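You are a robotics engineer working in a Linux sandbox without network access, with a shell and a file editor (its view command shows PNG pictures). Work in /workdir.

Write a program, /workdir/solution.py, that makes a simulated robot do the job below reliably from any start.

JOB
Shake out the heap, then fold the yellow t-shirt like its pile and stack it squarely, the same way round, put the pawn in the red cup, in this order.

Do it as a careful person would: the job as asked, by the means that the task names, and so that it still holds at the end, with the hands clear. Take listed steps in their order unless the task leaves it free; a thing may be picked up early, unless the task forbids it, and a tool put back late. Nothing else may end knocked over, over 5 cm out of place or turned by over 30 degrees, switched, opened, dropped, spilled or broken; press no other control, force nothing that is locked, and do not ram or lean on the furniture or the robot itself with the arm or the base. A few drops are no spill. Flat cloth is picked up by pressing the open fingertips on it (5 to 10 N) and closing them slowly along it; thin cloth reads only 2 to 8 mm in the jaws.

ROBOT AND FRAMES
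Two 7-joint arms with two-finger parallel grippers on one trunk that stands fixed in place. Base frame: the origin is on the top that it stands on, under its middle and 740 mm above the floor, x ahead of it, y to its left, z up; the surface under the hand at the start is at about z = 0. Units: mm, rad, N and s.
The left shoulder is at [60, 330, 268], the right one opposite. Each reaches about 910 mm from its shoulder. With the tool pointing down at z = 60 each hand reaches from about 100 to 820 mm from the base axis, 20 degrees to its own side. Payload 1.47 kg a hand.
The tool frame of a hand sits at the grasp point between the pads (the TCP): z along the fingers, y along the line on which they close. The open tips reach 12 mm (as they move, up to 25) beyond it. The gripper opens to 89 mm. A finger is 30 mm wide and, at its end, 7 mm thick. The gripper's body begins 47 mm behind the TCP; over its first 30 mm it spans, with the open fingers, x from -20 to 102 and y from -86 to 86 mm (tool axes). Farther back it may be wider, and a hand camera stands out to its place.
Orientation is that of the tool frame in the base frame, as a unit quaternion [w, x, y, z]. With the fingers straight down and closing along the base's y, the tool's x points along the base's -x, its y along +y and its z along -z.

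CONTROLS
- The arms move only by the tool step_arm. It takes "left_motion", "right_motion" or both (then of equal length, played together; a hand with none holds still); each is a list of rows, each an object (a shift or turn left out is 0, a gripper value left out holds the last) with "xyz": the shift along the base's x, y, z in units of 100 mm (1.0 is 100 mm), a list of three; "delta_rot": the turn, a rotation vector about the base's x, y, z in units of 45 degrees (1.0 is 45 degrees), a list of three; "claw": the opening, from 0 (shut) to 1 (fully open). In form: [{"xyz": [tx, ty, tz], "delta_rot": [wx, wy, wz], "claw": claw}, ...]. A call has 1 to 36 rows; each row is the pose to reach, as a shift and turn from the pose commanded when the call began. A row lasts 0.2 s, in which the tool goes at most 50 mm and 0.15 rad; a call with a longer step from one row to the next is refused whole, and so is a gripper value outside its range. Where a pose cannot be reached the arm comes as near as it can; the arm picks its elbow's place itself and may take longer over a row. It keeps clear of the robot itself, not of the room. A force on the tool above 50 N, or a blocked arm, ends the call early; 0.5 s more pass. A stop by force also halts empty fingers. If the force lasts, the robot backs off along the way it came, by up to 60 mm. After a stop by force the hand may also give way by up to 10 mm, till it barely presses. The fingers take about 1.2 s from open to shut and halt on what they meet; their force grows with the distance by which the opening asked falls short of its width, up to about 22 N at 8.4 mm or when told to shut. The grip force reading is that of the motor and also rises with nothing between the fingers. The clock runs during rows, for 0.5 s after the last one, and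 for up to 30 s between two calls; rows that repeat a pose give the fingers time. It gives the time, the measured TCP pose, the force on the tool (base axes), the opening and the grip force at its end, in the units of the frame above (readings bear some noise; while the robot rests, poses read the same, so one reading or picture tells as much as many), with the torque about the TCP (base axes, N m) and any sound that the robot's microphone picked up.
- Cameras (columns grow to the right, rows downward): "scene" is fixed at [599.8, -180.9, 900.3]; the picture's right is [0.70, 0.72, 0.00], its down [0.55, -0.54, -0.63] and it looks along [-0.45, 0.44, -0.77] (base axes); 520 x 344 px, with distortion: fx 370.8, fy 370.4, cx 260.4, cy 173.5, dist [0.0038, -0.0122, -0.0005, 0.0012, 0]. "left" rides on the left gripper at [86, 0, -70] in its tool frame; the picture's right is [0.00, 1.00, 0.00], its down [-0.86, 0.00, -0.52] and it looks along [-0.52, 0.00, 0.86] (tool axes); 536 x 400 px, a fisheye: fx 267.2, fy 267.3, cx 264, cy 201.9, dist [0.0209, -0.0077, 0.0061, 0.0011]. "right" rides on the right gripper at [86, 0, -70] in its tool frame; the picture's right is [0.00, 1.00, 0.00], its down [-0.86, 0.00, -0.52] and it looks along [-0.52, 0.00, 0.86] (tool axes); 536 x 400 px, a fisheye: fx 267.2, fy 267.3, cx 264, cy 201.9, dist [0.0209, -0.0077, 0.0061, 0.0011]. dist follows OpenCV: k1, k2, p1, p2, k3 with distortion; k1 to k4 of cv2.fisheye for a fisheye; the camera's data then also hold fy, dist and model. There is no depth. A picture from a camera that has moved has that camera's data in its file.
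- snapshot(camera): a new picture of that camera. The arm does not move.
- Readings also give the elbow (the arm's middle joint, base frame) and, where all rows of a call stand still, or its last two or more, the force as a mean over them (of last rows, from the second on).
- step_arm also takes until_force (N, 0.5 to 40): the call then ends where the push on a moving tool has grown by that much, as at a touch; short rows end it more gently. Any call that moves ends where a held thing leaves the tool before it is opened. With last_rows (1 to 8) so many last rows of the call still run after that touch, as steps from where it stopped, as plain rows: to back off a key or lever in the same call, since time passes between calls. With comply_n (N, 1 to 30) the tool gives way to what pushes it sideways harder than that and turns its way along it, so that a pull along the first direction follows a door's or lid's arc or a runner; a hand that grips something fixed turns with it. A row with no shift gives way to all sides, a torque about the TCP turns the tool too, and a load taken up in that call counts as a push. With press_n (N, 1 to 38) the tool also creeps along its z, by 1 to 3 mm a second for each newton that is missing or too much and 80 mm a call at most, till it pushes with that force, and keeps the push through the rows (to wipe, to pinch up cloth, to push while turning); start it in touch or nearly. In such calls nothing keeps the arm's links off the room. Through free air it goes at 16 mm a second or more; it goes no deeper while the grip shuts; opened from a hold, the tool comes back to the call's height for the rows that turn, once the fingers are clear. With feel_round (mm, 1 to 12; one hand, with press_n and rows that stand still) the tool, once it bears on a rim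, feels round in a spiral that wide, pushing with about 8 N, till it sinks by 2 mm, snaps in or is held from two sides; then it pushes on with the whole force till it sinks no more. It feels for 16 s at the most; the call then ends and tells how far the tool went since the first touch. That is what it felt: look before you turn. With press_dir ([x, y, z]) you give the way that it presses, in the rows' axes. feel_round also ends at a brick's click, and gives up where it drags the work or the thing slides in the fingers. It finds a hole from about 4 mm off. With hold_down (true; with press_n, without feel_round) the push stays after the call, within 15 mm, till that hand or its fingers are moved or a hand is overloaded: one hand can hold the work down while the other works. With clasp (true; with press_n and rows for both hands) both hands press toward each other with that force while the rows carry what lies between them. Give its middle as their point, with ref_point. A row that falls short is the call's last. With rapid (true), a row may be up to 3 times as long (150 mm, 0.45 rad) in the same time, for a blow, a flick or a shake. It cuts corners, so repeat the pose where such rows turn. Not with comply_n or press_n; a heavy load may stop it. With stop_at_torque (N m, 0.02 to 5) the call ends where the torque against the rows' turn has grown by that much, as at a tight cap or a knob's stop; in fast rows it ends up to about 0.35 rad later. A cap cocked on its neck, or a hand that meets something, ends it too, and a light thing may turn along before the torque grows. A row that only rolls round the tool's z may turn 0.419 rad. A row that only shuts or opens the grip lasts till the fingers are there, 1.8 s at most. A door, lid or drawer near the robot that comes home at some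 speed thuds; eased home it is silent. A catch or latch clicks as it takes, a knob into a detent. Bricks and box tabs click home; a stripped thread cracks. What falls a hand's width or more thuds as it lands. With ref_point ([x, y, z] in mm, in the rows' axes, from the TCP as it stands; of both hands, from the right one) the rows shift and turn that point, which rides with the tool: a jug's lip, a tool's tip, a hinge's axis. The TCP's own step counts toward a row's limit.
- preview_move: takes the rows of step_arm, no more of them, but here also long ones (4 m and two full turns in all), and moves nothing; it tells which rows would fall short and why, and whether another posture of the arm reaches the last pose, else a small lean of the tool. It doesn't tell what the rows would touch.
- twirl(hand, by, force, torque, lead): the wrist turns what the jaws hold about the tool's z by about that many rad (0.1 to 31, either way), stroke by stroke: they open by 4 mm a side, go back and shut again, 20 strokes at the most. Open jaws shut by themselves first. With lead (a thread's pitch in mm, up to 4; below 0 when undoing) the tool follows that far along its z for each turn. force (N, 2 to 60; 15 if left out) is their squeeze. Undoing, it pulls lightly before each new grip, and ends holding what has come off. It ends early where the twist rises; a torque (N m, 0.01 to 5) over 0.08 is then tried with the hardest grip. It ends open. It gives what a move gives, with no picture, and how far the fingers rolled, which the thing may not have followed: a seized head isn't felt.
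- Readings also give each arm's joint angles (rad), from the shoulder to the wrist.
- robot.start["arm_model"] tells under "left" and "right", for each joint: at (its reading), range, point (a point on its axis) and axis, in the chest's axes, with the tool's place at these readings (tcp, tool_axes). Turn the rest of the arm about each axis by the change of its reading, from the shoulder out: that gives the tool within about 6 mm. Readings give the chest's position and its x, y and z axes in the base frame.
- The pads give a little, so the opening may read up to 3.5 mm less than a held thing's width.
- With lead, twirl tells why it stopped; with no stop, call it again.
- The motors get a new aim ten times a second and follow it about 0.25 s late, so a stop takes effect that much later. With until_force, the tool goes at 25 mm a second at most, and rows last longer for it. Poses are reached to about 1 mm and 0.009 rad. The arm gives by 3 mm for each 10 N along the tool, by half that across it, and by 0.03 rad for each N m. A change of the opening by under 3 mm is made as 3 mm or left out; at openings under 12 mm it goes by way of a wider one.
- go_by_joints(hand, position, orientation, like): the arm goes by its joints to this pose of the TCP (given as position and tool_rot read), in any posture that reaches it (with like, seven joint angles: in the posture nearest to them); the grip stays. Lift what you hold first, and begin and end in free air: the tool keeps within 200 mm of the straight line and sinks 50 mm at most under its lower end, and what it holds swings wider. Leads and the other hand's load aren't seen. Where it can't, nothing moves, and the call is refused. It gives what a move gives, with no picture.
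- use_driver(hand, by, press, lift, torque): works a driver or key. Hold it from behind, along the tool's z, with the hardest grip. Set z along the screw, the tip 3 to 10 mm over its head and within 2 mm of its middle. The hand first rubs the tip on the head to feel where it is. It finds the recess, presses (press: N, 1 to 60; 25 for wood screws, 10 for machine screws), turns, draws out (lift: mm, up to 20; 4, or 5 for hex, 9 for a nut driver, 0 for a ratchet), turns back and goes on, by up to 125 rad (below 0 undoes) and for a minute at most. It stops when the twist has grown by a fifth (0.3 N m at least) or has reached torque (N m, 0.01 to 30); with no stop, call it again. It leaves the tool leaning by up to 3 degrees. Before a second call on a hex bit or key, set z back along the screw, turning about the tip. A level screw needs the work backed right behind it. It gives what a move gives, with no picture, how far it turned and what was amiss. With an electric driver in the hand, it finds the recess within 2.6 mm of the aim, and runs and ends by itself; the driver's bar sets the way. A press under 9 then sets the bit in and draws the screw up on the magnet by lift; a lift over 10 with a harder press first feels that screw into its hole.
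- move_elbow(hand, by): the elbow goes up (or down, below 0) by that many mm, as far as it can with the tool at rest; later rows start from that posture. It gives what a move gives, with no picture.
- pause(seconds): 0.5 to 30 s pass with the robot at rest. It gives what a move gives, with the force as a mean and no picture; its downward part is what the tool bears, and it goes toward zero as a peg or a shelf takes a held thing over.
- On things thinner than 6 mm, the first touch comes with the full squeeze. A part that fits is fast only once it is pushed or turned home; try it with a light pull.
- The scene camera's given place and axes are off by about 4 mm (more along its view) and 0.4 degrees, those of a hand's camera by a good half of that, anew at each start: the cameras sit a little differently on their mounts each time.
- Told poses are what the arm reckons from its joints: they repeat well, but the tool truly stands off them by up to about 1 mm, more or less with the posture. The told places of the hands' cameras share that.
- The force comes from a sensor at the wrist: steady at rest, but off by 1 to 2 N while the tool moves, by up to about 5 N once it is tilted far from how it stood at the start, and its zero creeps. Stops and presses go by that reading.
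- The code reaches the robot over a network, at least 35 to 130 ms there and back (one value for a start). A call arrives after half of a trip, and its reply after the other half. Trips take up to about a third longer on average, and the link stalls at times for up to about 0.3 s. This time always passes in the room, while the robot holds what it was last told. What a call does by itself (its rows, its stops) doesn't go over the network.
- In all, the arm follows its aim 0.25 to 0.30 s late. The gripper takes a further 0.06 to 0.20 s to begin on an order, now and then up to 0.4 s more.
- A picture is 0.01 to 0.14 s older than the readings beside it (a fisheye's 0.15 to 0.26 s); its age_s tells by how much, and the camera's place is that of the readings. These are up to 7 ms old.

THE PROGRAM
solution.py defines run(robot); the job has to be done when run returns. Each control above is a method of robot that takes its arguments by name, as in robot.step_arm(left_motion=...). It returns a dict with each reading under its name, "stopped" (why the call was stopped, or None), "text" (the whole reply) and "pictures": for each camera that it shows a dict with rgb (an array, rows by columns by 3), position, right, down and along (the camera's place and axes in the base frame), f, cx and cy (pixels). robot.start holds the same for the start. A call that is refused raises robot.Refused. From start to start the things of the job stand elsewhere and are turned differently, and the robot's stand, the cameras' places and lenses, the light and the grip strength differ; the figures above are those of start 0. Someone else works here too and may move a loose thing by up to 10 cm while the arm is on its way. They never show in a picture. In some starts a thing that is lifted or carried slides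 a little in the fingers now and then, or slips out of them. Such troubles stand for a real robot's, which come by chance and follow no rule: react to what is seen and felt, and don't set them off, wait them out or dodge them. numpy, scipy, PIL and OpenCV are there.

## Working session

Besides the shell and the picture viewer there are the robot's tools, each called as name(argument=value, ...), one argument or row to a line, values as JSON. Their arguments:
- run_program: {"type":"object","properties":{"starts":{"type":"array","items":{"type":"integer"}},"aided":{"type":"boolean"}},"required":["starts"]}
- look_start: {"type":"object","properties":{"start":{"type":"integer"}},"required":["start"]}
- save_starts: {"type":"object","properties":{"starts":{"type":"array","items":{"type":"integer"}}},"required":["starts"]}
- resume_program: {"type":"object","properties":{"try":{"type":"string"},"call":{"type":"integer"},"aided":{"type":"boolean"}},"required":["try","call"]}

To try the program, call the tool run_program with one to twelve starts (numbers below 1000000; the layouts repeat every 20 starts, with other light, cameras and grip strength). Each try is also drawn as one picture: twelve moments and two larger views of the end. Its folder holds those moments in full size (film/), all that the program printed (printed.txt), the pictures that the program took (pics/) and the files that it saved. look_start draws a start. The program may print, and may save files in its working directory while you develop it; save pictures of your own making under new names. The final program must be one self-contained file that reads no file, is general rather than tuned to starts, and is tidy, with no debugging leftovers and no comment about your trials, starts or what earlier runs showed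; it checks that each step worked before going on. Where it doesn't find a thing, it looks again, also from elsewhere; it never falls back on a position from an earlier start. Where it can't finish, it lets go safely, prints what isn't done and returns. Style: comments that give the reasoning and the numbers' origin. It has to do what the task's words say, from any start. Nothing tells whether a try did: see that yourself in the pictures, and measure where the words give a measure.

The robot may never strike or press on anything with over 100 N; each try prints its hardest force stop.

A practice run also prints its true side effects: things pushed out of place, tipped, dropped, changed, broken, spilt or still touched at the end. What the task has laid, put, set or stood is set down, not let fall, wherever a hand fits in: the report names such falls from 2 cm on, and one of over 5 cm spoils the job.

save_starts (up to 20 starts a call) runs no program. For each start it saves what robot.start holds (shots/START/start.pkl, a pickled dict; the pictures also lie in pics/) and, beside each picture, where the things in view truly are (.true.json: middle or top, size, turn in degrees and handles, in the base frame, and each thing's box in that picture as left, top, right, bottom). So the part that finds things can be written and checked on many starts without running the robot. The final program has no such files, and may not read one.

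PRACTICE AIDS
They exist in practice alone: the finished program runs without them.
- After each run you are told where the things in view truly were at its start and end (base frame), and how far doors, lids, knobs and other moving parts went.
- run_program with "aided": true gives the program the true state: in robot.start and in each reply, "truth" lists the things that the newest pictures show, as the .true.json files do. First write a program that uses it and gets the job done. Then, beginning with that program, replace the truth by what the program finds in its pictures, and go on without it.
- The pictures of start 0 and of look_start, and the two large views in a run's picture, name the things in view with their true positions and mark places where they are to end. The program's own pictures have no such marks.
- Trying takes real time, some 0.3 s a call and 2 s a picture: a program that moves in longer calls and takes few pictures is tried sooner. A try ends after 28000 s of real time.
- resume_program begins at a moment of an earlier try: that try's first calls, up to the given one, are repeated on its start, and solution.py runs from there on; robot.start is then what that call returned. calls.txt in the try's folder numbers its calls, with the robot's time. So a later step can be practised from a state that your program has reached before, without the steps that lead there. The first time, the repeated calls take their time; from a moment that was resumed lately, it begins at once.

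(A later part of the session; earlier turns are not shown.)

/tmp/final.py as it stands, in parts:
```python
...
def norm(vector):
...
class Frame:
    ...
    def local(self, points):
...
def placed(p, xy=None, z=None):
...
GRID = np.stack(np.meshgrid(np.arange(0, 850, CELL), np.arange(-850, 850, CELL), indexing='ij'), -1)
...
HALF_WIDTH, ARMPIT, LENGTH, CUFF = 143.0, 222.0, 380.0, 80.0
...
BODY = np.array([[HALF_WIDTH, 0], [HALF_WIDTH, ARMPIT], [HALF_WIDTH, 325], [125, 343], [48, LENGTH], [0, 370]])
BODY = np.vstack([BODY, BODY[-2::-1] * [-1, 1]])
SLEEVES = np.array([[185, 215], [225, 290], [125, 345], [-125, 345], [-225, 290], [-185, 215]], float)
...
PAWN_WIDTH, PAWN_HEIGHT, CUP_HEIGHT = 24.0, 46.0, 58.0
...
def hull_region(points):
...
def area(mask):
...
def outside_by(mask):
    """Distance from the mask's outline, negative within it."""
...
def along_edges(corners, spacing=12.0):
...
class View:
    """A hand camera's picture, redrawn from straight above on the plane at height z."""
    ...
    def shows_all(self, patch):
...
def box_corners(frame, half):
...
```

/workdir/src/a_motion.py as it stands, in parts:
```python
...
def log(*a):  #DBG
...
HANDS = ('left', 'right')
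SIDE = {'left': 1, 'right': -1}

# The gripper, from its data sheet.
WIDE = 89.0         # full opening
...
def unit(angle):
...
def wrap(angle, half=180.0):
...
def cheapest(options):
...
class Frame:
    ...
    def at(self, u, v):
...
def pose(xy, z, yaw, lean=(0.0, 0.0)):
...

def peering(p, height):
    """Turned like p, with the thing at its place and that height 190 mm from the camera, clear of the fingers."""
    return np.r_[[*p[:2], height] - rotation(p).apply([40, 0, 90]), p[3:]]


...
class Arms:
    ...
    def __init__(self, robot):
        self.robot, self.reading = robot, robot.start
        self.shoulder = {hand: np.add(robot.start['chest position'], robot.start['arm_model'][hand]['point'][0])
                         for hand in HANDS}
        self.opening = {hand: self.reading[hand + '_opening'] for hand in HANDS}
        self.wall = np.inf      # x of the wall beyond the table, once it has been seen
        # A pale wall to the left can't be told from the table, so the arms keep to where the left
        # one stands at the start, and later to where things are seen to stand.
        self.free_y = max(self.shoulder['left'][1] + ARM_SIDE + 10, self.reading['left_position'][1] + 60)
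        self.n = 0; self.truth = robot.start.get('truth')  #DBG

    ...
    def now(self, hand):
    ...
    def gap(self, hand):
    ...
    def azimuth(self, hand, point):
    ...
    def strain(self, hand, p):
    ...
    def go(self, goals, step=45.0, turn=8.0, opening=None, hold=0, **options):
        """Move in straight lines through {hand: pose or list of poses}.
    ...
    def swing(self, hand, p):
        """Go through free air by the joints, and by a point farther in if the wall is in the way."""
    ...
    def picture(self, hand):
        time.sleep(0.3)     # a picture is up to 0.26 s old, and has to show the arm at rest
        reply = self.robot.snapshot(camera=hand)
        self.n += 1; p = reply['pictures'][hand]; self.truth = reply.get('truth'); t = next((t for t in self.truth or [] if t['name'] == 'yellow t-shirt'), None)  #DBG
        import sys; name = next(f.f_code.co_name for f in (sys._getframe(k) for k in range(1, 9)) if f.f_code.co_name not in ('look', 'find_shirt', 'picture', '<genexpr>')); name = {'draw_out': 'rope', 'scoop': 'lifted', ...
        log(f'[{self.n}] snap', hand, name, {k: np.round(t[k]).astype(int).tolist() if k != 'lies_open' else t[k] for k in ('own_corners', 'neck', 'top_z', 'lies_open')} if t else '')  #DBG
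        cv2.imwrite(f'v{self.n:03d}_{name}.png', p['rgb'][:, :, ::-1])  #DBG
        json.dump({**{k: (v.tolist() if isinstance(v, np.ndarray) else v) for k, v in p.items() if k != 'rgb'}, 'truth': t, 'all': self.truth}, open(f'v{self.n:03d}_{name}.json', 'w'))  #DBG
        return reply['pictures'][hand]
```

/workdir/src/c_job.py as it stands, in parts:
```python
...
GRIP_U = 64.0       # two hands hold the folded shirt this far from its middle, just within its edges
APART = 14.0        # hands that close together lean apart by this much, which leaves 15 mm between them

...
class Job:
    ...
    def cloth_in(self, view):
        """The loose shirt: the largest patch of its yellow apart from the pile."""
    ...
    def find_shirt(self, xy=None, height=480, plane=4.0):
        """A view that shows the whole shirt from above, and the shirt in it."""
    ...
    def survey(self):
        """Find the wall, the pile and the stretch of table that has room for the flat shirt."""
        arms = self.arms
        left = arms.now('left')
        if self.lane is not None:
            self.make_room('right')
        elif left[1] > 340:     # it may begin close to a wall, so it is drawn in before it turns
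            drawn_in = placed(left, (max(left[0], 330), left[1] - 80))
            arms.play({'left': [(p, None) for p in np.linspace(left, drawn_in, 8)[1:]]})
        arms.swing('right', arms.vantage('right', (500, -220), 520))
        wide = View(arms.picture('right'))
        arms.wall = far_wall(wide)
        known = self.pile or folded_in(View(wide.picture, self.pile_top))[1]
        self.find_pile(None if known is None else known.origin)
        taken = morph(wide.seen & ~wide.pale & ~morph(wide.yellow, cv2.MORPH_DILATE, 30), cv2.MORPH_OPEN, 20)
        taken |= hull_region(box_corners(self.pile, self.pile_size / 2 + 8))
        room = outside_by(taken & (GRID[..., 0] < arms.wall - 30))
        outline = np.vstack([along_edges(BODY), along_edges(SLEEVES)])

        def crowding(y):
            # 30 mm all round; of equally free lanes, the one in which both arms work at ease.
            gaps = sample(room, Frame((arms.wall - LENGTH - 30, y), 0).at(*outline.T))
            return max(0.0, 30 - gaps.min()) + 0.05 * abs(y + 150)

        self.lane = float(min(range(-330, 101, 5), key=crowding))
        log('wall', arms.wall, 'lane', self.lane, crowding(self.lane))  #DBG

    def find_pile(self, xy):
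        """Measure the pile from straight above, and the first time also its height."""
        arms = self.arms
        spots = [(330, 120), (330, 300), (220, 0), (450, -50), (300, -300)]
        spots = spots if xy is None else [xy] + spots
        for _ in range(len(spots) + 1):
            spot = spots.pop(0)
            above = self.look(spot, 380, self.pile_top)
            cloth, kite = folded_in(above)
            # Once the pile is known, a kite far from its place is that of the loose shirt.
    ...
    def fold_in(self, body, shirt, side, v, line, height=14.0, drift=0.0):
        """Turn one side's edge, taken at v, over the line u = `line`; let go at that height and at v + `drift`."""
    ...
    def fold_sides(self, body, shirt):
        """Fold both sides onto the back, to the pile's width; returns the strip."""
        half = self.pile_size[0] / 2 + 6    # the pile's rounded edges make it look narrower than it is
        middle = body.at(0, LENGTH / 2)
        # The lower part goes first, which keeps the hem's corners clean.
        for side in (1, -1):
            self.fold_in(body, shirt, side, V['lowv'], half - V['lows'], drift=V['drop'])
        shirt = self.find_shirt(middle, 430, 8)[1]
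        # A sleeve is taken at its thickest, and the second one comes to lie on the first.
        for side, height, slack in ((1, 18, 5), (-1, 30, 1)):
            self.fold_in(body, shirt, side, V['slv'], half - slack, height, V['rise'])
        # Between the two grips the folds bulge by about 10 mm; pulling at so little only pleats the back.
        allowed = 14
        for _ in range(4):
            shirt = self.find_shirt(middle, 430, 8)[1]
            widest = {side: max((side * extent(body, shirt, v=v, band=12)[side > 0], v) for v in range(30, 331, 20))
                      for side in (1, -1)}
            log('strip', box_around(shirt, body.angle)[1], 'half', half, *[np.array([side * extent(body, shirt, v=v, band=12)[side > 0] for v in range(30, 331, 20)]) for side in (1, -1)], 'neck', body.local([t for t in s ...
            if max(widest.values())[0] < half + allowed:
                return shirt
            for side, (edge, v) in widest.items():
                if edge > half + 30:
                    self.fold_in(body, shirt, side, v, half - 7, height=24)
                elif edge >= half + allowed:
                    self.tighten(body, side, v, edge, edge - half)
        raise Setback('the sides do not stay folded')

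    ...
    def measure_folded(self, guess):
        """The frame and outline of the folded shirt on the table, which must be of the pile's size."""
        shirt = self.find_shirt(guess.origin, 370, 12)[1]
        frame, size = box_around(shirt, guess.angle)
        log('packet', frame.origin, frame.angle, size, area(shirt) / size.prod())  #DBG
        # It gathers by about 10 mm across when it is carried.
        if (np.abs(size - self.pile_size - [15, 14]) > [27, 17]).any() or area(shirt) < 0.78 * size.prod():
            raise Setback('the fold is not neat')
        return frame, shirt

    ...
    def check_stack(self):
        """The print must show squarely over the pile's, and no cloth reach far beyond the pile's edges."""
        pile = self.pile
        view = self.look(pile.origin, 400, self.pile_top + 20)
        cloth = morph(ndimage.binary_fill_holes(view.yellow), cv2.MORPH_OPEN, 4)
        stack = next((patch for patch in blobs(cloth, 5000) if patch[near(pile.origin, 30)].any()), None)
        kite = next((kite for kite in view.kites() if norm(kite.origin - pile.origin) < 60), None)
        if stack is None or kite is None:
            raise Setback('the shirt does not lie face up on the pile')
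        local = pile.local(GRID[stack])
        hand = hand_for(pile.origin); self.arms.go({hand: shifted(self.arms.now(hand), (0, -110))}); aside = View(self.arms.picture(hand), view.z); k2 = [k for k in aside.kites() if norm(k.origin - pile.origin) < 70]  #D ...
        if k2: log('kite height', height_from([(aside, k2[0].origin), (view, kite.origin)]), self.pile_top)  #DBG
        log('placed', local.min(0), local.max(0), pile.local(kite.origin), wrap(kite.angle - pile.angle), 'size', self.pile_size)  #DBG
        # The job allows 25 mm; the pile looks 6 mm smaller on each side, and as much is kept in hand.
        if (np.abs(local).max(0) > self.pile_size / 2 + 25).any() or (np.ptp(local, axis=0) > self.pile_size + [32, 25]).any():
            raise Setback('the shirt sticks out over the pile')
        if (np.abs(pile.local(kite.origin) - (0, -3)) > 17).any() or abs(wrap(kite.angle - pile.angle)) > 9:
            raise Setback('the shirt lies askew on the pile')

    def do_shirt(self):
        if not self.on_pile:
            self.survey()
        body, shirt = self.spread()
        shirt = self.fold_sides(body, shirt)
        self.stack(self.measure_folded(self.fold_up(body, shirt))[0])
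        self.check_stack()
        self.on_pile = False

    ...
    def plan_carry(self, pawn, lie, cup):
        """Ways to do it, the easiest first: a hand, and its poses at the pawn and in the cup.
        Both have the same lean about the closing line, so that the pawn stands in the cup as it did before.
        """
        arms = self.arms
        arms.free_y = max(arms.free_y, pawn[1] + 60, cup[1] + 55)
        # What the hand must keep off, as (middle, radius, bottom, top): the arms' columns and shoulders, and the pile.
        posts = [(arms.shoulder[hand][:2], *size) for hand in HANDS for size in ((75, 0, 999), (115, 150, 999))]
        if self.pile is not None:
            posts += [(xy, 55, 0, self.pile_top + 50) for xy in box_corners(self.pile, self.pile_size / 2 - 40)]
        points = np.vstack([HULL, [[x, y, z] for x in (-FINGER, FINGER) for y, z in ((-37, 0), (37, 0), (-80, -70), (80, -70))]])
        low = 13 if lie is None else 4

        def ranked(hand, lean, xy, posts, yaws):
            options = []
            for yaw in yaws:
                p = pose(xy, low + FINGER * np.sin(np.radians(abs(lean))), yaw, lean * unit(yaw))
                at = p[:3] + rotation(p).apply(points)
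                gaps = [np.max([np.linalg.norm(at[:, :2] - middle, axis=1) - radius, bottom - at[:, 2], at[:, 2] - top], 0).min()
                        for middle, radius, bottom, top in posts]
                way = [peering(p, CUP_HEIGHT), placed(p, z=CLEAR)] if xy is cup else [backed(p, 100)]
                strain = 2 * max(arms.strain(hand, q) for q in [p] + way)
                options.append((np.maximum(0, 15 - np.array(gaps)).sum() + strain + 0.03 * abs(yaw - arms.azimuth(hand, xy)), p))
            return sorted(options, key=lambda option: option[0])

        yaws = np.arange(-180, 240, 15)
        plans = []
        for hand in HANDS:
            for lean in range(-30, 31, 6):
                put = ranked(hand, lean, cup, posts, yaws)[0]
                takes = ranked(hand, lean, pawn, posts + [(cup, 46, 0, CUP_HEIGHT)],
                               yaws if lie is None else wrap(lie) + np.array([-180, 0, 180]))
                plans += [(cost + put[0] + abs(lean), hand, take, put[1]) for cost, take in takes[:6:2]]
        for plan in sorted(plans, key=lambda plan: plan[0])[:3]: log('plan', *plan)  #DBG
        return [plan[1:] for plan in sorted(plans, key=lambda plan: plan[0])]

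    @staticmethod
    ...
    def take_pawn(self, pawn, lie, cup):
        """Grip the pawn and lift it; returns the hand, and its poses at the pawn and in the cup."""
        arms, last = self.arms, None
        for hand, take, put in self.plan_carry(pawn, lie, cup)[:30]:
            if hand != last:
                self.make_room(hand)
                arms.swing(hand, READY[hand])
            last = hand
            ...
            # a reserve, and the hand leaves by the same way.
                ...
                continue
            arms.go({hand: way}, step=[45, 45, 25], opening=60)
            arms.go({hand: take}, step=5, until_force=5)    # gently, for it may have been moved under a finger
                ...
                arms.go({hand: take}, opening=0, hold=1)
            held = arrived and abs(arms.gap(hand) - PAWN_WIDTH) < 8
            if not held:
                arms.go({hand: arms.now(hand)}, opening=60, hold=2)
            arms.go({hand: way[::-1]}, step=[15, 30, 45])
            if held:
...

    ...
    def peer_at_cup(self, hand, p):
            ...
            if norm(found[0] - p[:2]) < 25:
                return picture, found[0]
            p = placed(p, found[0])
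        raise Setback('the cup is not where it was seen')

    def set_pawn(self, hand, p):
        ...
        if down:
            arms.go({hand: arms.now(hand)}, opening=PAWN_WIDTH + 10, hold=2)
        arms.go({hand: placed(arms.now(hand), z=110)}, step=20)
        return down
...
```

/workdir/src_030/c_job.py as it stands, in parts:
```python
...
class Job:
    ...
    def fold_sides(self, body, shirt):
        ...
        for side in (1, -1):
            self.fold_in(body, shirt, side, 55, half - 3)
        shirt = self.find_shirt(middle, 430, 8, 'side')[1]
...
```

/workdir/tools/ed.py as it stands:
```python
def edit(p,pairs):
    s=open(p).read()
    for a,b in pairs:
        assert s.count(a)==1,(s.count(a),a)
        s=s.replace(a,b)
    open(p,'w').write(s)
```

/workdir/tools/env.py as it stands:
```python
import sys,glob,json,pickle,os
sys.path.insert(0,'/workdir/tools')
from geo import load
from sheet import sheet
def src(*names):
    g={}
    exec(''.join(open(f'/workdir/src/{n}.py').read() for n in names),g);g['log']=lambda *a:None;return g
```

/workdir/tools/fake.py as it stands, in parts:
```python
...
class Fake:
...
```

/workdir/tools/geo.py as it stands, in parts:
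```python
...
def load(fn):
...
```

View /tmp/p.png

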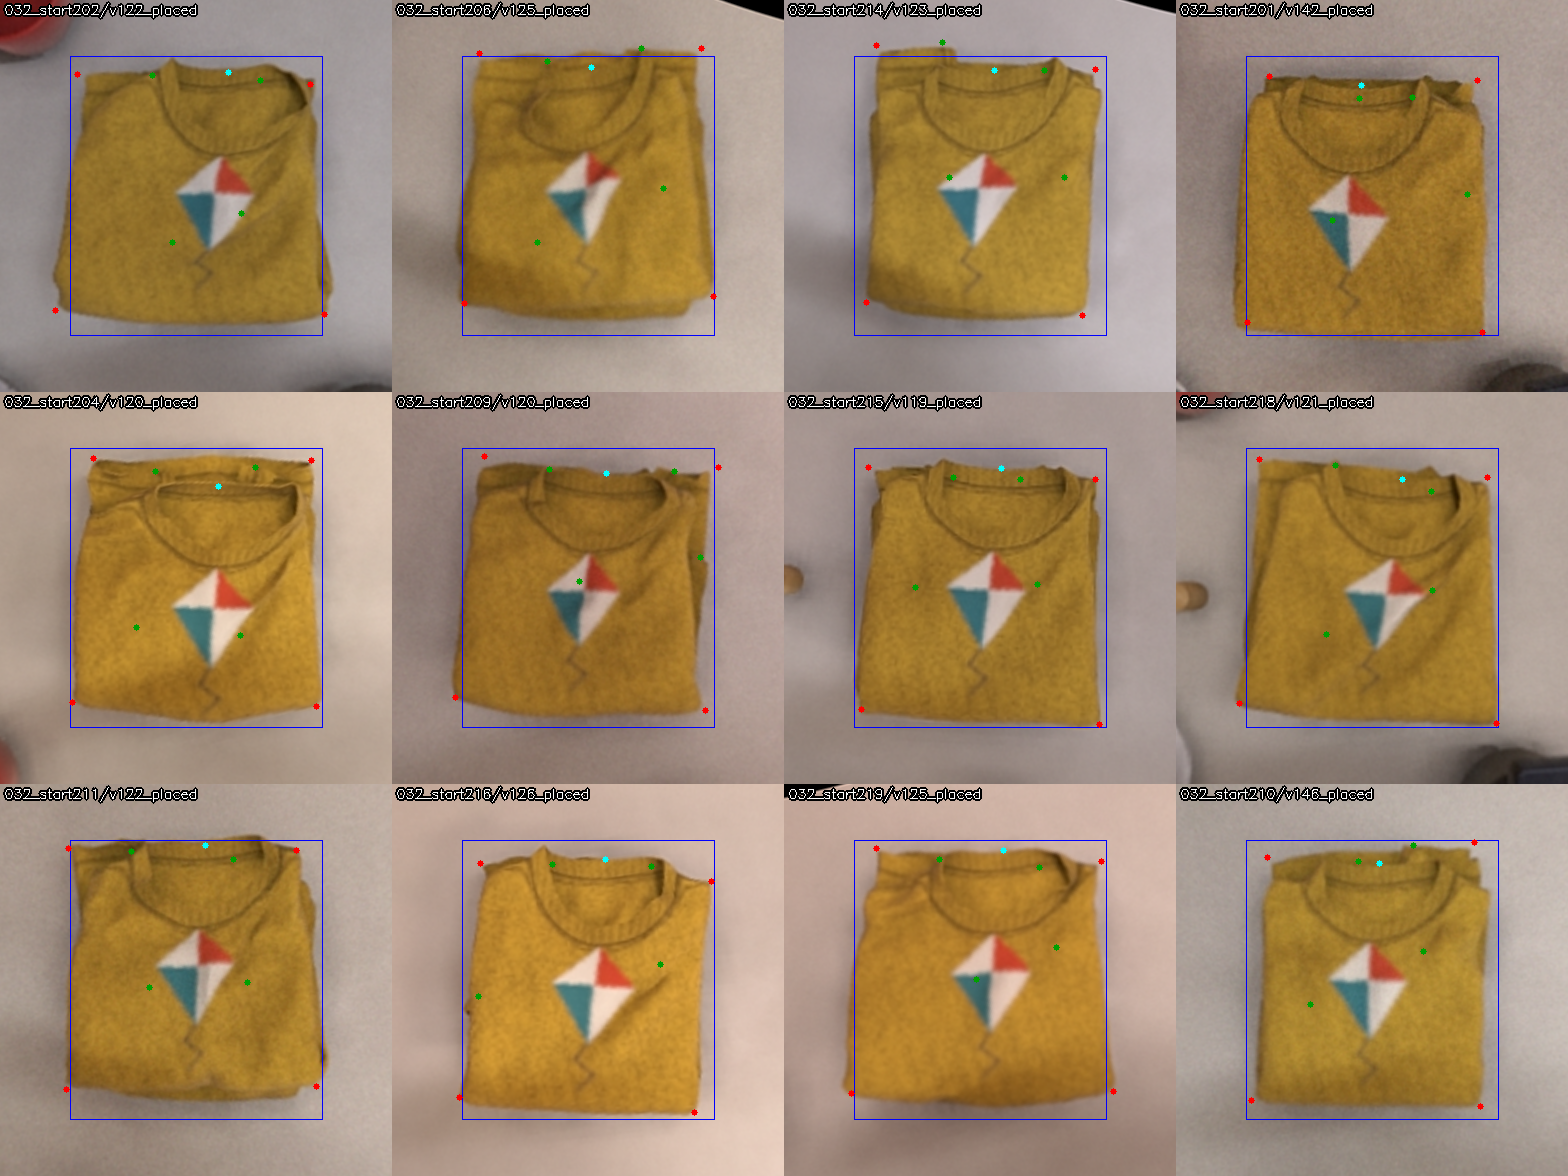

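```bash
cd /workdir && python3 - <<'E'
import sys;sys.path.insert(0,'tools')
import re,glob,json,numpy as np
from env import src,load
g=src('a_motion','b_vision')
for d in sorted(glob.glob('runs/032_start*')):
    L=open(d+'/log.txt').read()
    ps=re.findall(r'^pile \[(-?\d+), (-?\d+)\] (\S+) \[(\d+), (\d+)\] (\S+) kite \[(-?\d+), (-?\d+)\] \S+ \(\[(\d+), (-?\d+), \d+\], (\S+)\)',L,re.M)
    e=[(int(p[0])-int(p[8]),int(p[1])-int(p[9]),round(float(p[2])-float(p[10]),1),round(float(p[5]))) for p in ps]
    m=re.findall(r"^spread \[.*'hem'\] whole \[(\d+), (-?\d+)\] (\S+)",L,re.M)[-1]
    F=g['Frame']((float(m[0]),float(m[1])),float(m[2]))
    fs=[sorted(glob.glob(d+'/v*_spread.json'))[-1]]+sorted(glob.glob(d+'/v*_strip.json'))[:2]
    T=[json.load(open(f)) for f in fs]
    print(d[14:],'pile err',e,'hem corners u',F.local(np.array(T[0]['truth']['own_corners']))[:2,0].round(),'neck u',[round(F.local(np.array(t['truth']['neck']))[0]) for t in T],'cam right',[round(g['heading'](t['right'])) for t in T])
E
python3 - <<'E'
import glob,json
for f in sorted(glob.glob('/workdir/runs/032_start216/v*.json')):
    print(f[-20:],[(t['centre'],t['yaw']) for t in json.load(open(f))['all'] if t['name']=='folded green shorts'][:1])
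E
```

```text
201 pile err [(0, 2, 0.4, 42), (1, 2, 0.8, 42)] hem corners u [-149.  130.] neck u [-4, -9, -10] cam right [-90, -90, -90]
202 pile err [(3, -5, 1.0, 41), (3, -6, 1.1, 41)] hem corners u [-148.  134.] neck u [11, 12, 11] cam right [-90, -90, -90]
204 pile err [(2, -5, 1.0, 36), (2, -5, 0.5, 36)] hem corners u [-147.  132.] neck u [7, 9, 4] cam right [-90, -90, -90]
206 pile err [(2, -1, -0.3, 41), (2, -1, 1.2, 41)] hem corners u [-148.  132.] neck u [4, 4, 5] cam right [-90, -90, -90]
209 pile err [(1, 0, 0.8, 34), (0, -1, 0.5, 34)] hem corners u [-150.  126.] neck u [4, 6, 3] cam right [-90, -90, -90]
210 pile err [(1, -2, 0.1, 36), (1, -2, -0.5, 36)] hem corners u [-144.  138.] neck u [4, 4, 2] cam right [-90, -90, -90]
211 pile err [(4, -3, 0.8, 42), (4, -3, 1.4, 42)] hem corners u [-149.  130.] neck u [6, 9, 7] cam right [-90, -90, -90]
214 pile err [(2, -1, 0.4, 38), (2, -1, -0.7, 38)] hem corners u [-149.  131.] neck u [2, 2, 2] cam right [-90, -90, -90]
215 pile err [(2, -3, -1.2, 40), (2, -4, -0.3, 40)] hem corners u [-145.  142.] neck u [10, 10, 7] cam right [-90, -90, -90]
216 pile err [(1, -3, 0.8, 40), (1, -2, 0.6, 40)] hem corners u [-135.  142.] neck u [5, 5, 4] cam right [-90, -90, -90]
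218 pile err [(2, 0, 0.4, 39), (2, 0, 0.4, 39)] hem corners u [-146.  138.] neck u [5, 4, 3] cam right [-90, -90, -90]
219 pile err [(1, -1, 0.6, 39), (1, -1, 0.2, 39)] hem corners u [-152.  132.] neck u [-6, 2, 1] cam right [-90, -90, -90]
216/v003_survey.json [([296.0, -337.0, 23.0], -89.0)]
rt216/v006_pile.json []
rt216/v009_pile.json [([296.0, -337.0, 23.0], -89.0)]
rt216/v011_pile.json [([296.0, -337.0, 23.0], -89.0)]
216/v014_spread.json []
216/v016_spread.json []
rt216/v024_rope.json [([296.0, -337.0, 23.0], -89.0)]
216/v042_spread.json []
216/v058_spread.json []
t216/v071_strip.json [([279.0, -318.0, 23.0], -100.0)]
t216/v085_strip.json [([279.0, -318.0, 23.0], -100.0)]
216/v095_packet.json [([279.0, -318.0, 23.0], -100.0)]
rt216/v103_pile.json [([279.0, -318.0, 23.0], -100.0)]
216/v106_packet.json [([279.0, -318.0, 23.0], -100.0)]
216/v118_lifted.json [([279.0, -318.0, 23.0], -100.0)]
216/v126_placed.json [([279.0, -318.0, 23.0], -100.0)]
216/v128_placed.json [([279.0, -318.0, 23.0], -100.0)]
```

```bash
cd /workdir && sed -n '/snap right spread.*/,$p' runs/032_start216/log.txt | awk '/^\[4[2-9]\]|^\[[56][0-9]\]|^\[7[01]\]|^spread|^fold_in/' | sed -E 's/q=\[[^]]*\]//g' | cut -c1-170; python3 tools/sheet.py /tmp/s.png 3 0.95 runs/032_start216/v042_spread.png runs/032_start216/v058_spread.png runs/032_start216/v071_strip.png
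```

```text
spread [] whole [251, -29] 21.47 83.92 175.08 hem area 24956.0 print 16.0
[42] snap right spread {'own_corners': [[376, -226, 2], [383, 52, 5], [600, 145, 4], [630, -266, 11]], 'neck': [602, -57, 1], 'top_z': 35, 'lies_open': 0.69}
spread ['tips'] whole [486, 79] -78.71 19.97 73.48 hem ([380.0, -84.0], -1, 283, 5.5) area 82284.0 print 0.0
[43] t=79.8 r=273 swing R[430, -400, 300, 0, 0, 0] F[0, 0, 0] o=88.8   
[44] t=82.4 r=275 swing L[389, 46, 125, -91, 0, 0] F[0, 0, 0] o=88.8   
[45] t=85.5 r=277 swing R[385, -199, 124, -91, 0, 0] F[0, 0, 0] o=88.8   
[46] t=87.9 r=285 pinch L[389, 46, 4, -91, 0, 0] F[0, 0, 0] o=30.0  R[385, -199, 4, -91, 0, 0] F[0, 0, 0] o=29.7   
[47] t=90.5 r=300 pinch L[405, 44, 2, -91, 0, 0] F[-1, 0, 6] o=3.3  R[401, -199, 2, -91, 0, 0] F[-2, 0, 8] o=4.0   
[48] t=93.5 r=319 hang_taut L[476, 66, 396, -90, 0, -15] F[1, 0, 1] o=3.3  R[477, -175, 397, -90, 0, 15] F[0, 0, 0] o=3.6   
[49] t=94.6 r=324 hang_taut L[478, 68, 400, -90, 0, -15] F[1, 0, 0] o=3.3  R[478, -179, 400, -90, 0, 15] F[0, 0, 0] o=3.6   
[50] t=95.6 r=329 hang_taut L[478, 72, 400, -90, 0, -15] F[0, -2, 0] o=3.3  R[478, -182, 400, -90, -1, 15] F[0, 1, 0] o=3.6   
[51] t=98.0 r=341 shake L[478, 73, 400, -90, 0, -15] F[1, -2, 0] o=3.3  R[477, -182, 401, -90, 0, 15] F[0, 1, -1] o=3.6   
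[52] t=100.0 r=353 lay_by_hem L[683, 72, 385, -90, 20, -15] F[1, -1, 0] o=3.3  R[683, -182, 384, -90, 20, 15] F[0, 1, -1] o=3.6   
[53] t=103.4 r=371 lay_by_hem L[337, 73, 11, -90, 0, -15] F[1, -2, 1] o=3.3  R[338, -183, 13, -90, 0, 15] F[0, 1, 0] o=3.6   
[54] t=105.6 r=381 release L[325, 74, 71, -90, 0, -15] F[1, 0, 1] o=30.0  R[326, -183, 72, -90, 0, 15] F[0, 0, 0] o=29.7   
[55] t=107.2 r=382 rise L[326, 73, 121, -90, 0, -15] F[1, 0, 1] o=88.8  R[326, -183, 121, -90, 0, 15] F[0, -1, 0] o=88.8   
[56] t=110.1 r=384 swing L[570, 335, 469, 0, 30, 0] F[0, 0, 0] o=88.8   
[57] t=112.2 r=386 swing R[427, -55, 368, 0, 14, 0] F[0, -1, 0] o=88.8   
[58] snap right spread {'own_corners': [[319, -200, 12], [320, 77, 9], [576, 89, 5], [587, -186, 1]], 'neck': [688, -52, 2], 'top_z': 31, 'lies_open': 0.88}
spread ['tips', 'hem'] whole [318, -65] 1.22 2.45 8.29 hem ([321.0, -62.0], 2, 281, 3.4) area 107304.0 print 0.0
fold_in 1 55 edge 143.95
[59] t=114.1 r=389 swing R[370, 73, 124, 1, 0, 0] F[1, 0, 0] o=88.8   
[60] t=115.7 r=392 pinch R[370, 74, 4, 1, 0, 0] F[0, 0, 0] o=30.0   
[61] t=117.8 r=401 pinch R[372, 61, 3, 1, 0, 0] F[0, 1, 6] o=2.3   
[62] t=120.1 r=413 fold_in R[370, -17, 10, 1, 0, 0] F[0, 0, 1] o=2.3   
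[63] t=122.6 r=424 release R[370, -35, 71, 1, 0, 0] F[0, -1, 0] o=30.4   
fold_in -1 55 edge 144.58
[64] t=124.7 r=426 swing R[376, -200, 124, 1, 0, 0] F[0, 0, 0] o=30.4   
[65] t=126.3 r=429 pinch R[378, -199, 13, 1, 0, -1] F[-4, 4, 18] o=30.0   
[66] t=128.3 r=438 pinch R[376, -186, 3, 1, 0, 0] F[0, -2, 4] o=2.3   
[67] t=131.3 r=451 fold_in R[373, -114, 13, 1, 0, 0] F[0, 0, 0] o=2.3   
[68] t=133.7 r=462 release R[373, -96, 72, 1, 0, 0] F[0, 0, 0] o=30.4   
[69] t=135.3 r=465 rise R[373, -96, 120, 1, 0, 0] F[0, 0, 0] o=88.8   
[70] t=136.7 r=466 swing R[447, -61, 318, 0, 14, 0] F[0, 0, 0] o=88.8   
[71] snap right strip {'own_corners': [[318, -99, 14], [326, -13, 18], [552, 80, 4], [571, -181, 1]], 'neck': [683, -52, 2], 'top_z': 34, 'lies_open': 0.7}
fold_in 1 275 edge 159.15
fold_in -1 275 edge 149.29
```

View /tmp/s.png

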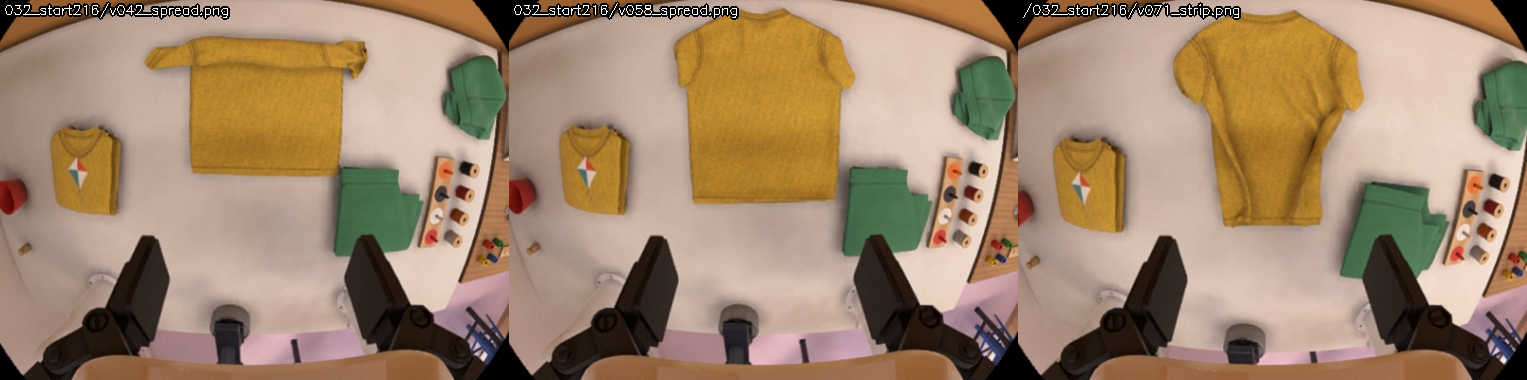

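```bash
cd /workdir && cat > tools/t_neck.py <<'E'
import sys,json,glob,numpy as np
# neck and hem-middle offsets toward the side that the right hand holds, against the outline's corners
def off(f,sign):
    t=json.load(open(f))['truth'];c=np.array(t['corners'])[:,:2];m=c.mean(0);n=np.array(t['neck'][:2])
    k=np.argsort(-(c-m)@(n-m));a,b=c[k[:2]].mean(0),c[k[2:]].mean(0)
    e=[c[k[0]]-c[k[1]],c[k[2]]-c[k[3]]];U=e[0]+e[1]*np.sign(e[0]@e[1]);U/=np.linalg.norm(U)
    V=(a-b)/np.linalg.norm(a-b);U*=np.sign(U@[-V[1],V[0]])*sign
    return [(n-a)@U,(a-b)@U,np.linalg.norm(e[0]),np.linalg.norm(e[1])]
R=[]
for d in sys.argv[1:]:
    pl=sorted(glob.glob(d+'/v*placed.json'))
    if not pl: continue
    n=int(pl[0].split('/v')[-1][:3]);pk=[f for f in sorted(glob.glob(d+'/v*.json')) if ('packet' in f or 'spun' in f) and n-40<int(f.split('/v')[-1][:3])<n]
    st=[f for f in sorted(glob.glob(d+'/v*strip.json')) if int(f.split('/v')[-1][:3])<n][-1]
    r=np.array([off(st,1),off(pk[0],1),off(pk[-1],1),off(pl[0],-1)]);R.append(r)
    print(d[5:].ljust(13),*[x.round().astype(int).tolist() for x in r])
print('strip | packet | spun | placed: neck off collar end, collar end off fold end, widths');print(np.mean(R,0).round(1));print(np.std(R,0).round(1))
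E
python3 tools/t_neck.py runs/032_start*; python3 tools/t_neck.py runs/030_start* | tail -9
```

```text
032_start201  [-8, -14, 164, 148] [-9, -8, 162, 172] [-10, -12, 166, 166] [-9, 0, 149, 168]
032_start202  [16, 37, 134, 164] [22, 5, 145, 190] [20, 2, 136, 188] [24, -2, 166, 192]
032_start204  [17, 22, 141, 165] [18, 8, 139, 176] [21, 4, 146, 173] [12, 3, 156, 174]
032_start206  [3, 5, 144, 165] [6, -4, 137, 181] [9, -9, 143, 172] [0, 6, 159, 178]
032_start209  [19, 31, 143, 175] [-1, 1, 156, 181] [6, -1, 165, 171] [4, 7, 167, 179]
032_start210  [-1, -12, 164, 156] [-1, 3, 162, 165] [-1, 0, 163, 162] [6, 7, 148, 163]
032_start211  [-9, 11, 113, 165] [13, 0, 158, 192] [10, -2, 148, 187] [16, -6, 163, 179]
032_start214  [3, 10, 157, 174] [4, 1, 158, 162] [5, 0, 160, 160] [7, -7, 157, 154]
032_start215  [14, 36, 133, 152] [11, 4, 127, 171] [16, -2, 131, 168] [14, -9, 162, 170]
032_start216  [1, 12, 149, 166] [1, 8, 148, 175] [1, 1, 152, 171] [6, 2, 165, 168]
032_start218  [0, 18, 129, 160] [12, 6, 153, 181] [8, 5, 142, 176] [21, -10, 164, 184]
032_start219  [13, 30, 158, 165] [12, 2, 156, 193] [13, -1, 155, 186] [10, 1, 161, 187]
strip | packet | spun | placed: neck off collar end, collar end off fold end, widths
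[[  5.6  15.4 144.1 163. ]
 [  7.4   2.  150.1 178.4]
 [  8.2  -1.3 150.6 173.2]
 [  9.3  -0.7 159.7 174.7]]
[[ 9.5 16.5 14.8  7.6]
 [ 8.6  4.5 10.6  9.6]
 [ 8.5  4.7 11.1  9. ]
 [ 8.6  5.8  6.  10.2]]
strip | packet | spun | placed: neck off collar end, collar end off fold end, widths
[[ -2.4   6.4 129.2 168.7]
 [  4.4   2.7 144.7 187.5]
 [  3.8  -0.  141.9 181.7]
 [  5.9  -0.7 164.3 185.8]]
[[11.  17.1 14.   5.5]
 [13.2  6.1  7.3  6.2]
 [11.9  6.  12.6  6.1]
 [12.   2.8  6.6  7.5]]
```

```bash
cd /workdir && cat src/x2.py; cat tools/t_pawn.py | head -30; ls runs | sed 's/_start.*//' | uniq -c | tail -15 | tr '\n' ' '
```

```text
def preview(arms, hand, poses):
    start = arms.now(hand)
    rows = [{'xyz': ((tcp(p) - tcp(start)) / 100).tolist(), 'delta_rot': ((rotation(p) * rotation(start).inv()).as_rotvec(degrees=True) / 45).tolist()} for p in poses]
    return arms.robot.preview_move(**{hand + '_motion': rows})
def run(robot):
    job = Job(robot); arms = job.arms
    job.park('left')
    arms.swing('right', pose((300, 150), 200, 40))
    r = preview(arms, 'right', [pose((200, 200), 200, 40), pose((157, 268), 100, 40), pose((157, 268), 13, 40)])
    log({k: v for k, v in r.items() if k != 'pictures'})
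    r = preview(arms, 'right', [pose((250, 200), 200, 40)])
    log({k: v for k, v in r.items() if k != 'pictures'})
    for xy in ((157, 268), (170, 366), (186, 430), (120, 250), (130, 330)):
        for yaw in (0, 45, 90, 135, 180):
            out = []
            for lean in (-24, -12, 0, 12, 24):
                p = pose(xy, 13 + FINGER * np.sin(np.radians(abs(lean))), yaw, lean * unit(yaw))
                back = np.r_[rotation(p).apply([0, 0, -1]), 0, 0, 0]
                t = time.time()
                r = preview(arms, 'right', [p + 130 * back, p + 60 * back, p])
                out.append(('A' if 'other arm' in r['text'] else 'B' if 'body' in r['text'] else 's' if 'short' in r['text'] else '.'))
            log(xy, yaw, ''.join(out), time.time() - t, r['text'][:100])
import sys;sys.path.insert(0,'/workdir/tools')
from env import *
import numpy as np
g=src('a_motion','b_vision')
for f in sys.argv[1:]:
    p=load(f); J=json.load(open(f[:-4]+'.json'))
    tr={t['name']:np.round(t['centre']).astype(int).tolist() for t in J['all'] or [] if t['name'] in('pawn','red cup')}
    P=g['pawns_in'](g['View'](p,23)); v=g['View'](p,58); C=g['cups_in'](v)
    v2=g['View'](p,46)
    print(f[5:],[(x.round().tolist(),l) for x,l in P],[(c.round().tolist(),g['holds_pawn'](v2,c)) for c in C],tr)
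      1 017      12 018      12 019       1 020      12 021      12 022      12 023      12 024      12 025      12 026      12 028      12 029      12 030      12 031      12 032 
```

```bash
cd /workdir && python3 - <<'E'
import sys;sys.path.insert(0,'tools')
from ed import edit
edit('src/a_motion.py',[
("""SIDE = {'left': 1, 'right': -1}
""","""SIDE = {'left': 1, 'right': -1}
AXES = ('right', 'down', 'along')   # of a camera
"""),
("""def peering(p, height):""",'''def orbited(p, middle, angle):
    """Turned as a whole about the plumb line through a point."""
    turn = Frame((0, 0), angle)
    return pose(middle + turn.at(*(p[:2] - middle)[::-1]), p[2], p[3] + angle, turn.at(p[5], p[4]))


def peering(p, height):'''),
("""        self.wall = np.inf      # x of""","""        self.mount = {}         # how a hand's camera is turned off its told axes, once that is measured
        self.wall = np.inf      # x of"""),
("""        reply = self.robot.snapshot(camera=hand)
""","""        reply = self.robot.snapshot(camera=hand)
        picture = dict(reply['pictures'][hand])
        axes = np.array([picture[axis] for axis in AXES], float)
        picture.update(zip(AXES, Rotation.from_rotvec(self.mount.get(hand, np.zeros(3)) @ axes).apply(axes)))
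"""),
("p = reply['pictures'][hand]; self.truth","p = picture; self.truth"),
("        return reply['pictures'][hand]\n","        return picture\n"),
])
edit('src/c_job.py',[
("""        taken |= hull_region(box_corners(self.pile, self.pile_size / 2 + 8))
        room = outside_by(taken & (GRID[..., 0] < arms.wall - 30))
""","""        taken &= GRID[..., 0] < arms.wall - 30
        # 30 mm are kept all round, and 25 mm more beside other things, for a finger at the shirt's edge.
        room = np.minimum(outside_by(taken) - 25, outside_by(hull_region(box_corners(self.pile, self.pile_size / 2 + 8))))
"""),
("""            # 30 mm all round; of equally free lanes, the one in which both arms work at ease.
""","""            # Of equally free lanes, the one in which both arms work at ease.
"""),
("""    def find_pile(self, xy):
""",'''    def true_up_camera(self):
        """Measure how the camera sits on its mount, which shifts what it sees by up to 8 mm.

        Turned about plumb it must see the shirt at the same place; the error alone turns with it.
        """
        arms = self.arms
        view, shirt = self.find_shirt()
        hand = min(HANDS, key=lambda hand: norm(arms.now(hand)[:3] - view.eye))
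        poses = {angle: orbited(arms.now(hand), view.eye[:2], angle) for angle in (150, -150, 120, -120, 90, -90)}
        angle = min(poses, key=lambda angle: arms.strain(hand, poses[angle]))
        if arms.strain(hand, poses[angle]) > 0:
            return
        arms.swing(hand, poses[angle])
        turned = View(arms.picture(hand))
        again = self.cloth_in(turned)
        if again is not None and view.shows_all(shirt) and turned.shows_all(again):
            error = complex(*(GRID[shirt].mean(0) - GRID[again].mean(0))) / (1 - complex(*unit(angle)))
            log('mount', hand, angle, error.real, error.imag, area(shirt), area(again))  #DBG
            if abs(error) < 14:     # or else the shirt was moved meanwhile
                tilt = np.array([-error.imag, error.real, 0]) / view.eye[2]
                arms.mount[hand] = arms.mount.get(hand, 0) + np.array([view.picture[axis] @ tilt for axis in AXES])

    def find_pile(self, xy):
'''),
("""            self.survey()
        body""","""            self.survey()
            if not self.arms.mount:
                self.true_up_camera()
        body"""),
("self.fold_in(body, shirt, side, V['lowv'], half - V['lows'], drift=V['drop'])","self.fold_in(body, shirt, side, 55, half - 3)"),
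("""        # A sleeve is taken at its thickest, and the second one comes to lie on the first.
        for side, height, slack in ((1, 18, 5), (-1, 30, 1)):
            self.fold_in(body, shirt, side, V['slv'], half - slack, height, V['rise'])
""","""        # A sleeve is taken at its thickest, and the second one comes to lie on the first. Drawn 35 mm
        # toward the collar, it pulls at the armpit as much as at the shoulder, so the fold runs straight.
        for side, height in ((1, 18), (-1, 30)):
            self.fold_in(body, shirt, side, 275, half - 2, height, drift=35)
"""),
("- [15, 14]) > [27, 17])","- [15, 10]) > [25, 18])"),
("- (0, -3)) > 17)","- (0, -3)) > (17, 20))"),
# the pawn
("""APART = 14.0 ""","""PAWN_OPENING = 64.0     # wide enough for the pawn lying lengthwise between the jaws
APART = 14.0 """),
("((-37, 0), (37, 0),","((-39, 0), (39, 0),"),
("""        def ranked(hand, lean, xy, posts, yaws):
            options = []
            for yaw in yaws:
""","""        def ranked(hand, lean, xy, posts, lie=None):
            options = []
            for yaw in np.arange(-180, 240, 15) + (lie or 0) % 15:
"""),
("""                options.append((np.maximum(0, 15 - np.array(gaps)).sum() + strain + 0.03 * abs(yaw - arms.azimuth(hand, xy)), p))
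""","""                # A fallen pawn is best taken crosswise, but any other way will do.
                turn = 0.03 * abs(yaw - arms.azimuth(hand, xy)) + (0 if lie is None else 0.4 * abs(wrap(yaw - lie, 90)))
                options.append((np.maximum(0, 15 - np.array(gaps)).sum() + strain + turn, p))
"""),
("""        yaws = np.arange(-180, 240, 15)
        plans = []""","""        plans = []"""),
("""                put = ranked(hand, lean, cup, posts, yaws)[0]
                takes = ranked(hand, lean, pawn, posts + [(cup, 46, 0, CUP_HEIGHT)],
                               yaws if lie is None else wrap(lie) + np.array([-180, 0, 180]))
                plans += [(cost + put[0] + abs(lean), hand, take, put[1]) for cost, take in takes[:6:2]]
""","""                put = ranked(hand, lean, cup, posts)[0]
                takes = ranked(hand, lean, pawn, posts + [(cup, 46, 0, CUP_HEIGHT)], lie)
                plans += [(cost + put[0] + abs(lean), hand, take, put[1]) for cost, take in takes[:14:2]]
"""),
("""        return [plan[1:] for plan in sorted(plans, key=lambda plan: plan[0])]
""","""        # Plans that differ little are grouped by hand, since changing hands takes time.
        least = cheapest(plans)
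        plans.sort(key=lambda plan: ((plan[0] - least[0]) // 30, plan[1] != least[1], plan[0]))
        return [plan[1:] for plan in plans]
"""),
("self.plan_carry(pawn, lie, cup)[:30]","self.plan_carry(pawn, lie, cup)[:80]"),
("step=[45, 45, 25], opening=60)","step=[45, 45, 25], opening=PAWN_OPENING)"),
("held = arrived and abs(arms.gap(hand) - PAWN_WIDTH) < 8","held = arrived and 12 < arms.gap(hand) < PAWN_HEIGHT + 8"),
("""            if not held:
                arms.go({hand: arms.now(hand)}, opening=60, hold=2)""","""            if not held:
                arms.go({hand: arms.now(hand)}, opening=PAWN_OPENING, hold=2)"""),
("""        arms.go({hand: arms.now(hand)}, opening=60, hold=2)
        arms.go({hand: way[::-1]}""","""        arms.go({hand: arms.now(hand)}, opening=PAWN_OPENING, hold=2)
        arms.go({hand: way[::-1]}"""),
("opening=PAWN_WIDTH + 10, hold=2)","opening=max(arms.gap(hand), PAWN_WIDTH) + 10, hold=2)"),
])
E
cat > tools/t_lane.py <<'E'
import sys;sys.path.insert(0,'/workdir/tools')
from fake import *;from env import src,load
import glob,re
g=src('a_motion','b_vision','v3','c_job');g['Arms'].note=lambda *a:None
Frame=g['Frame'];done=set()
for d in sorted(glob.glob('runs/03[012]_start*')):
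    k=int(d.split('start')[1])%20
    if k in done: continue
    done.add(k);L=open(d+'/log.txt').read()
    m=re.search(r'^wall (\S+) lane (\S+)',L,re.M);pm=re.search(r'^pile \[(-?\d+), (-?\d+)\] (\S+) \[(\d+), (\d+)\] (\S+)',L,re.M)
    j=g['Job'](Fake());a=j.arms
    j.pile=Frame((float(pm[1]),float(pm[2])),float(pm[3]));j.pile_size=np.array([float(pm[4]),float(pm[5])]);j.pile_top=float(pm[6])
    a.play=a.swing=j.find_pile=lambda *x:None;a.picture=lambda h:load(sorted(glob.glob(d+'/v*survey.png'))[0])
    j.survey();print((k,m[2],j.lane),end=' ')
p=g['pose']((400,-100),300,10,(14,3));e=p[:3]+g['rotation'](p).apply(g['EYE']);q=g['orbited'](p,e[:2],120);print('\n',e,q[:3]+g['rotation'](q).apply(g['EYE']))
E
python3 tools/t_lane.py
```

```text
(11, '-255.0', -255.0) (13, '-310.0', -10.0) (14, '-260.0', -260.0) (15, '-165.0', -165.0) (16, '-55.0', -30.0) (17, '-240.0', -240.0) (18, '-165.0', -165.0) (2, '-175.0', -175.0) (3, '-180.0', -180.0) (4, '-170.0', -170.0) (6, '-55.0', -30.0) (9, '-180.0', -180.0) (0, '-50.0', -25.0) (1, '-185.0', -185.0) (5, '-205.0', -205.0) (7, '-180.0', -180.0) (8, '-215.0', -215.0) (10, '-270.0', -270.0) (12, '-170.0', -170.0) (19, '-300.0', -5.0) 
 [459.23211688 -90.52226027 412.81834416] [459.23211688 -90.52226027 412.81834416]
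```

```bash
cd /workdir && python3 - <<'E'
import sys;sys.path.insert(0,'tools')
from ed import edit
edit('src/c_job.py',[
("""        outline = np.vstack([along_edges(BODY), along_edges(SLEEVES)])
""","""        flat = np.vstack([along_edges(BODY * [part, 1]) for part in (1, 0.5, 0)] + [along_edges(SLEEVES)])
        flat = np.vstack([flat, along_edges(np.array([[0.0, 0.0], [0.0, LENGTH]]))])
"""),
("Frame((arms.wall - LENGTH - 30, y), 0).at(*outline.T))","Frame((arms.wall - LENGTH - 30, y), 0).at(*flat.T))"),
])
edit('src/c_job.py',[
("""        flat = np.vstack([along_edges(BODY * [part, 1]) for part in (1, 0.5, 0)] + [along_edges(SLEEVES)])
        flat = np.vstack([flat, along_edges(np.array([[0.0, 0.0], [0.0, LENGTH]]))])
""","""        outline = np.vstack([along_edges(BODY), along_edges(SLEEVES)])
        flat = np.vstack([outline * [part, 1] for part in (1, 0.5, 0)])    # points all over the flat shirt
"""),])
E
python3 tools/t_lane.py; python3 tools/sheet.py /tmp/s.png 3 0.95 runs/031_start73/v003_survey.png $(ls runs/031_start73/v*_spread.png | sed -n 4p) $(ls runs/032_start219/v*_spread.png | tail -1)
```

```text
(11, '-255.0', -255.0) (13, '-310.0', -295.0) (14, '-260.0', -260.0) (15, '-165.0', -165.0) (16, '-55.0', -30.0) (17, '-240.0', -240.0) (18, '-165.0', -165.0) (2, '-175.0', -175.0) (3, '-180.0', -180.0) (4, '-170.0', -170.0) (6, '-55.0', -30.0) (9, '-180.0', -180.0) (0, '-50.0', -25.0) (1, '-185.0', -185.0) (5, '-205.0', -205.0) (7, '-180.0', -180.0) (8, '-215.0', -215.0) (10, '-270.0', -270.0) (12, '-170.0', -170.0) (19, '-300.0', -290.0) 
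 [459.23211688 -90.52226027 412.81834416] [459.23211688 -90.52226027 412.81834416][ WARN:0@0.006] global loadsave.cpp:275 findDecoder imread_('runs/031_start73/v003_survey.png'): can't open/read file: check file path/integrity
Traceback (most recent call last):
  File "/workdir/tools/sheet.py", line 17, in <module>
    sheet(sys.argv[4:],sys.argv[1],int(sys.argv[2]),float(sys.argv[3]))
    ~~~~~^^^^^^^^^^^^^^^^^^^^^^^^^^^^^^^^^^^^^^^^^^^^^^^^^^^^^^^^^^^^^^
  File "/workdir/tools/sheet.py", line 6, in sheet
    im=cv2.resize(im,None,fx=scale,fy=scale,interpolation=cv2.INTER_AREA if scale<1 else cv2.INTER_CUBIC)
cv2.error: OpenCV(4.12.0) /io/opencv/modules/imgproc/src/resize.cpp:4208: error: (-215:Assertion failed) !ssize.empty() in function 'resize'
```

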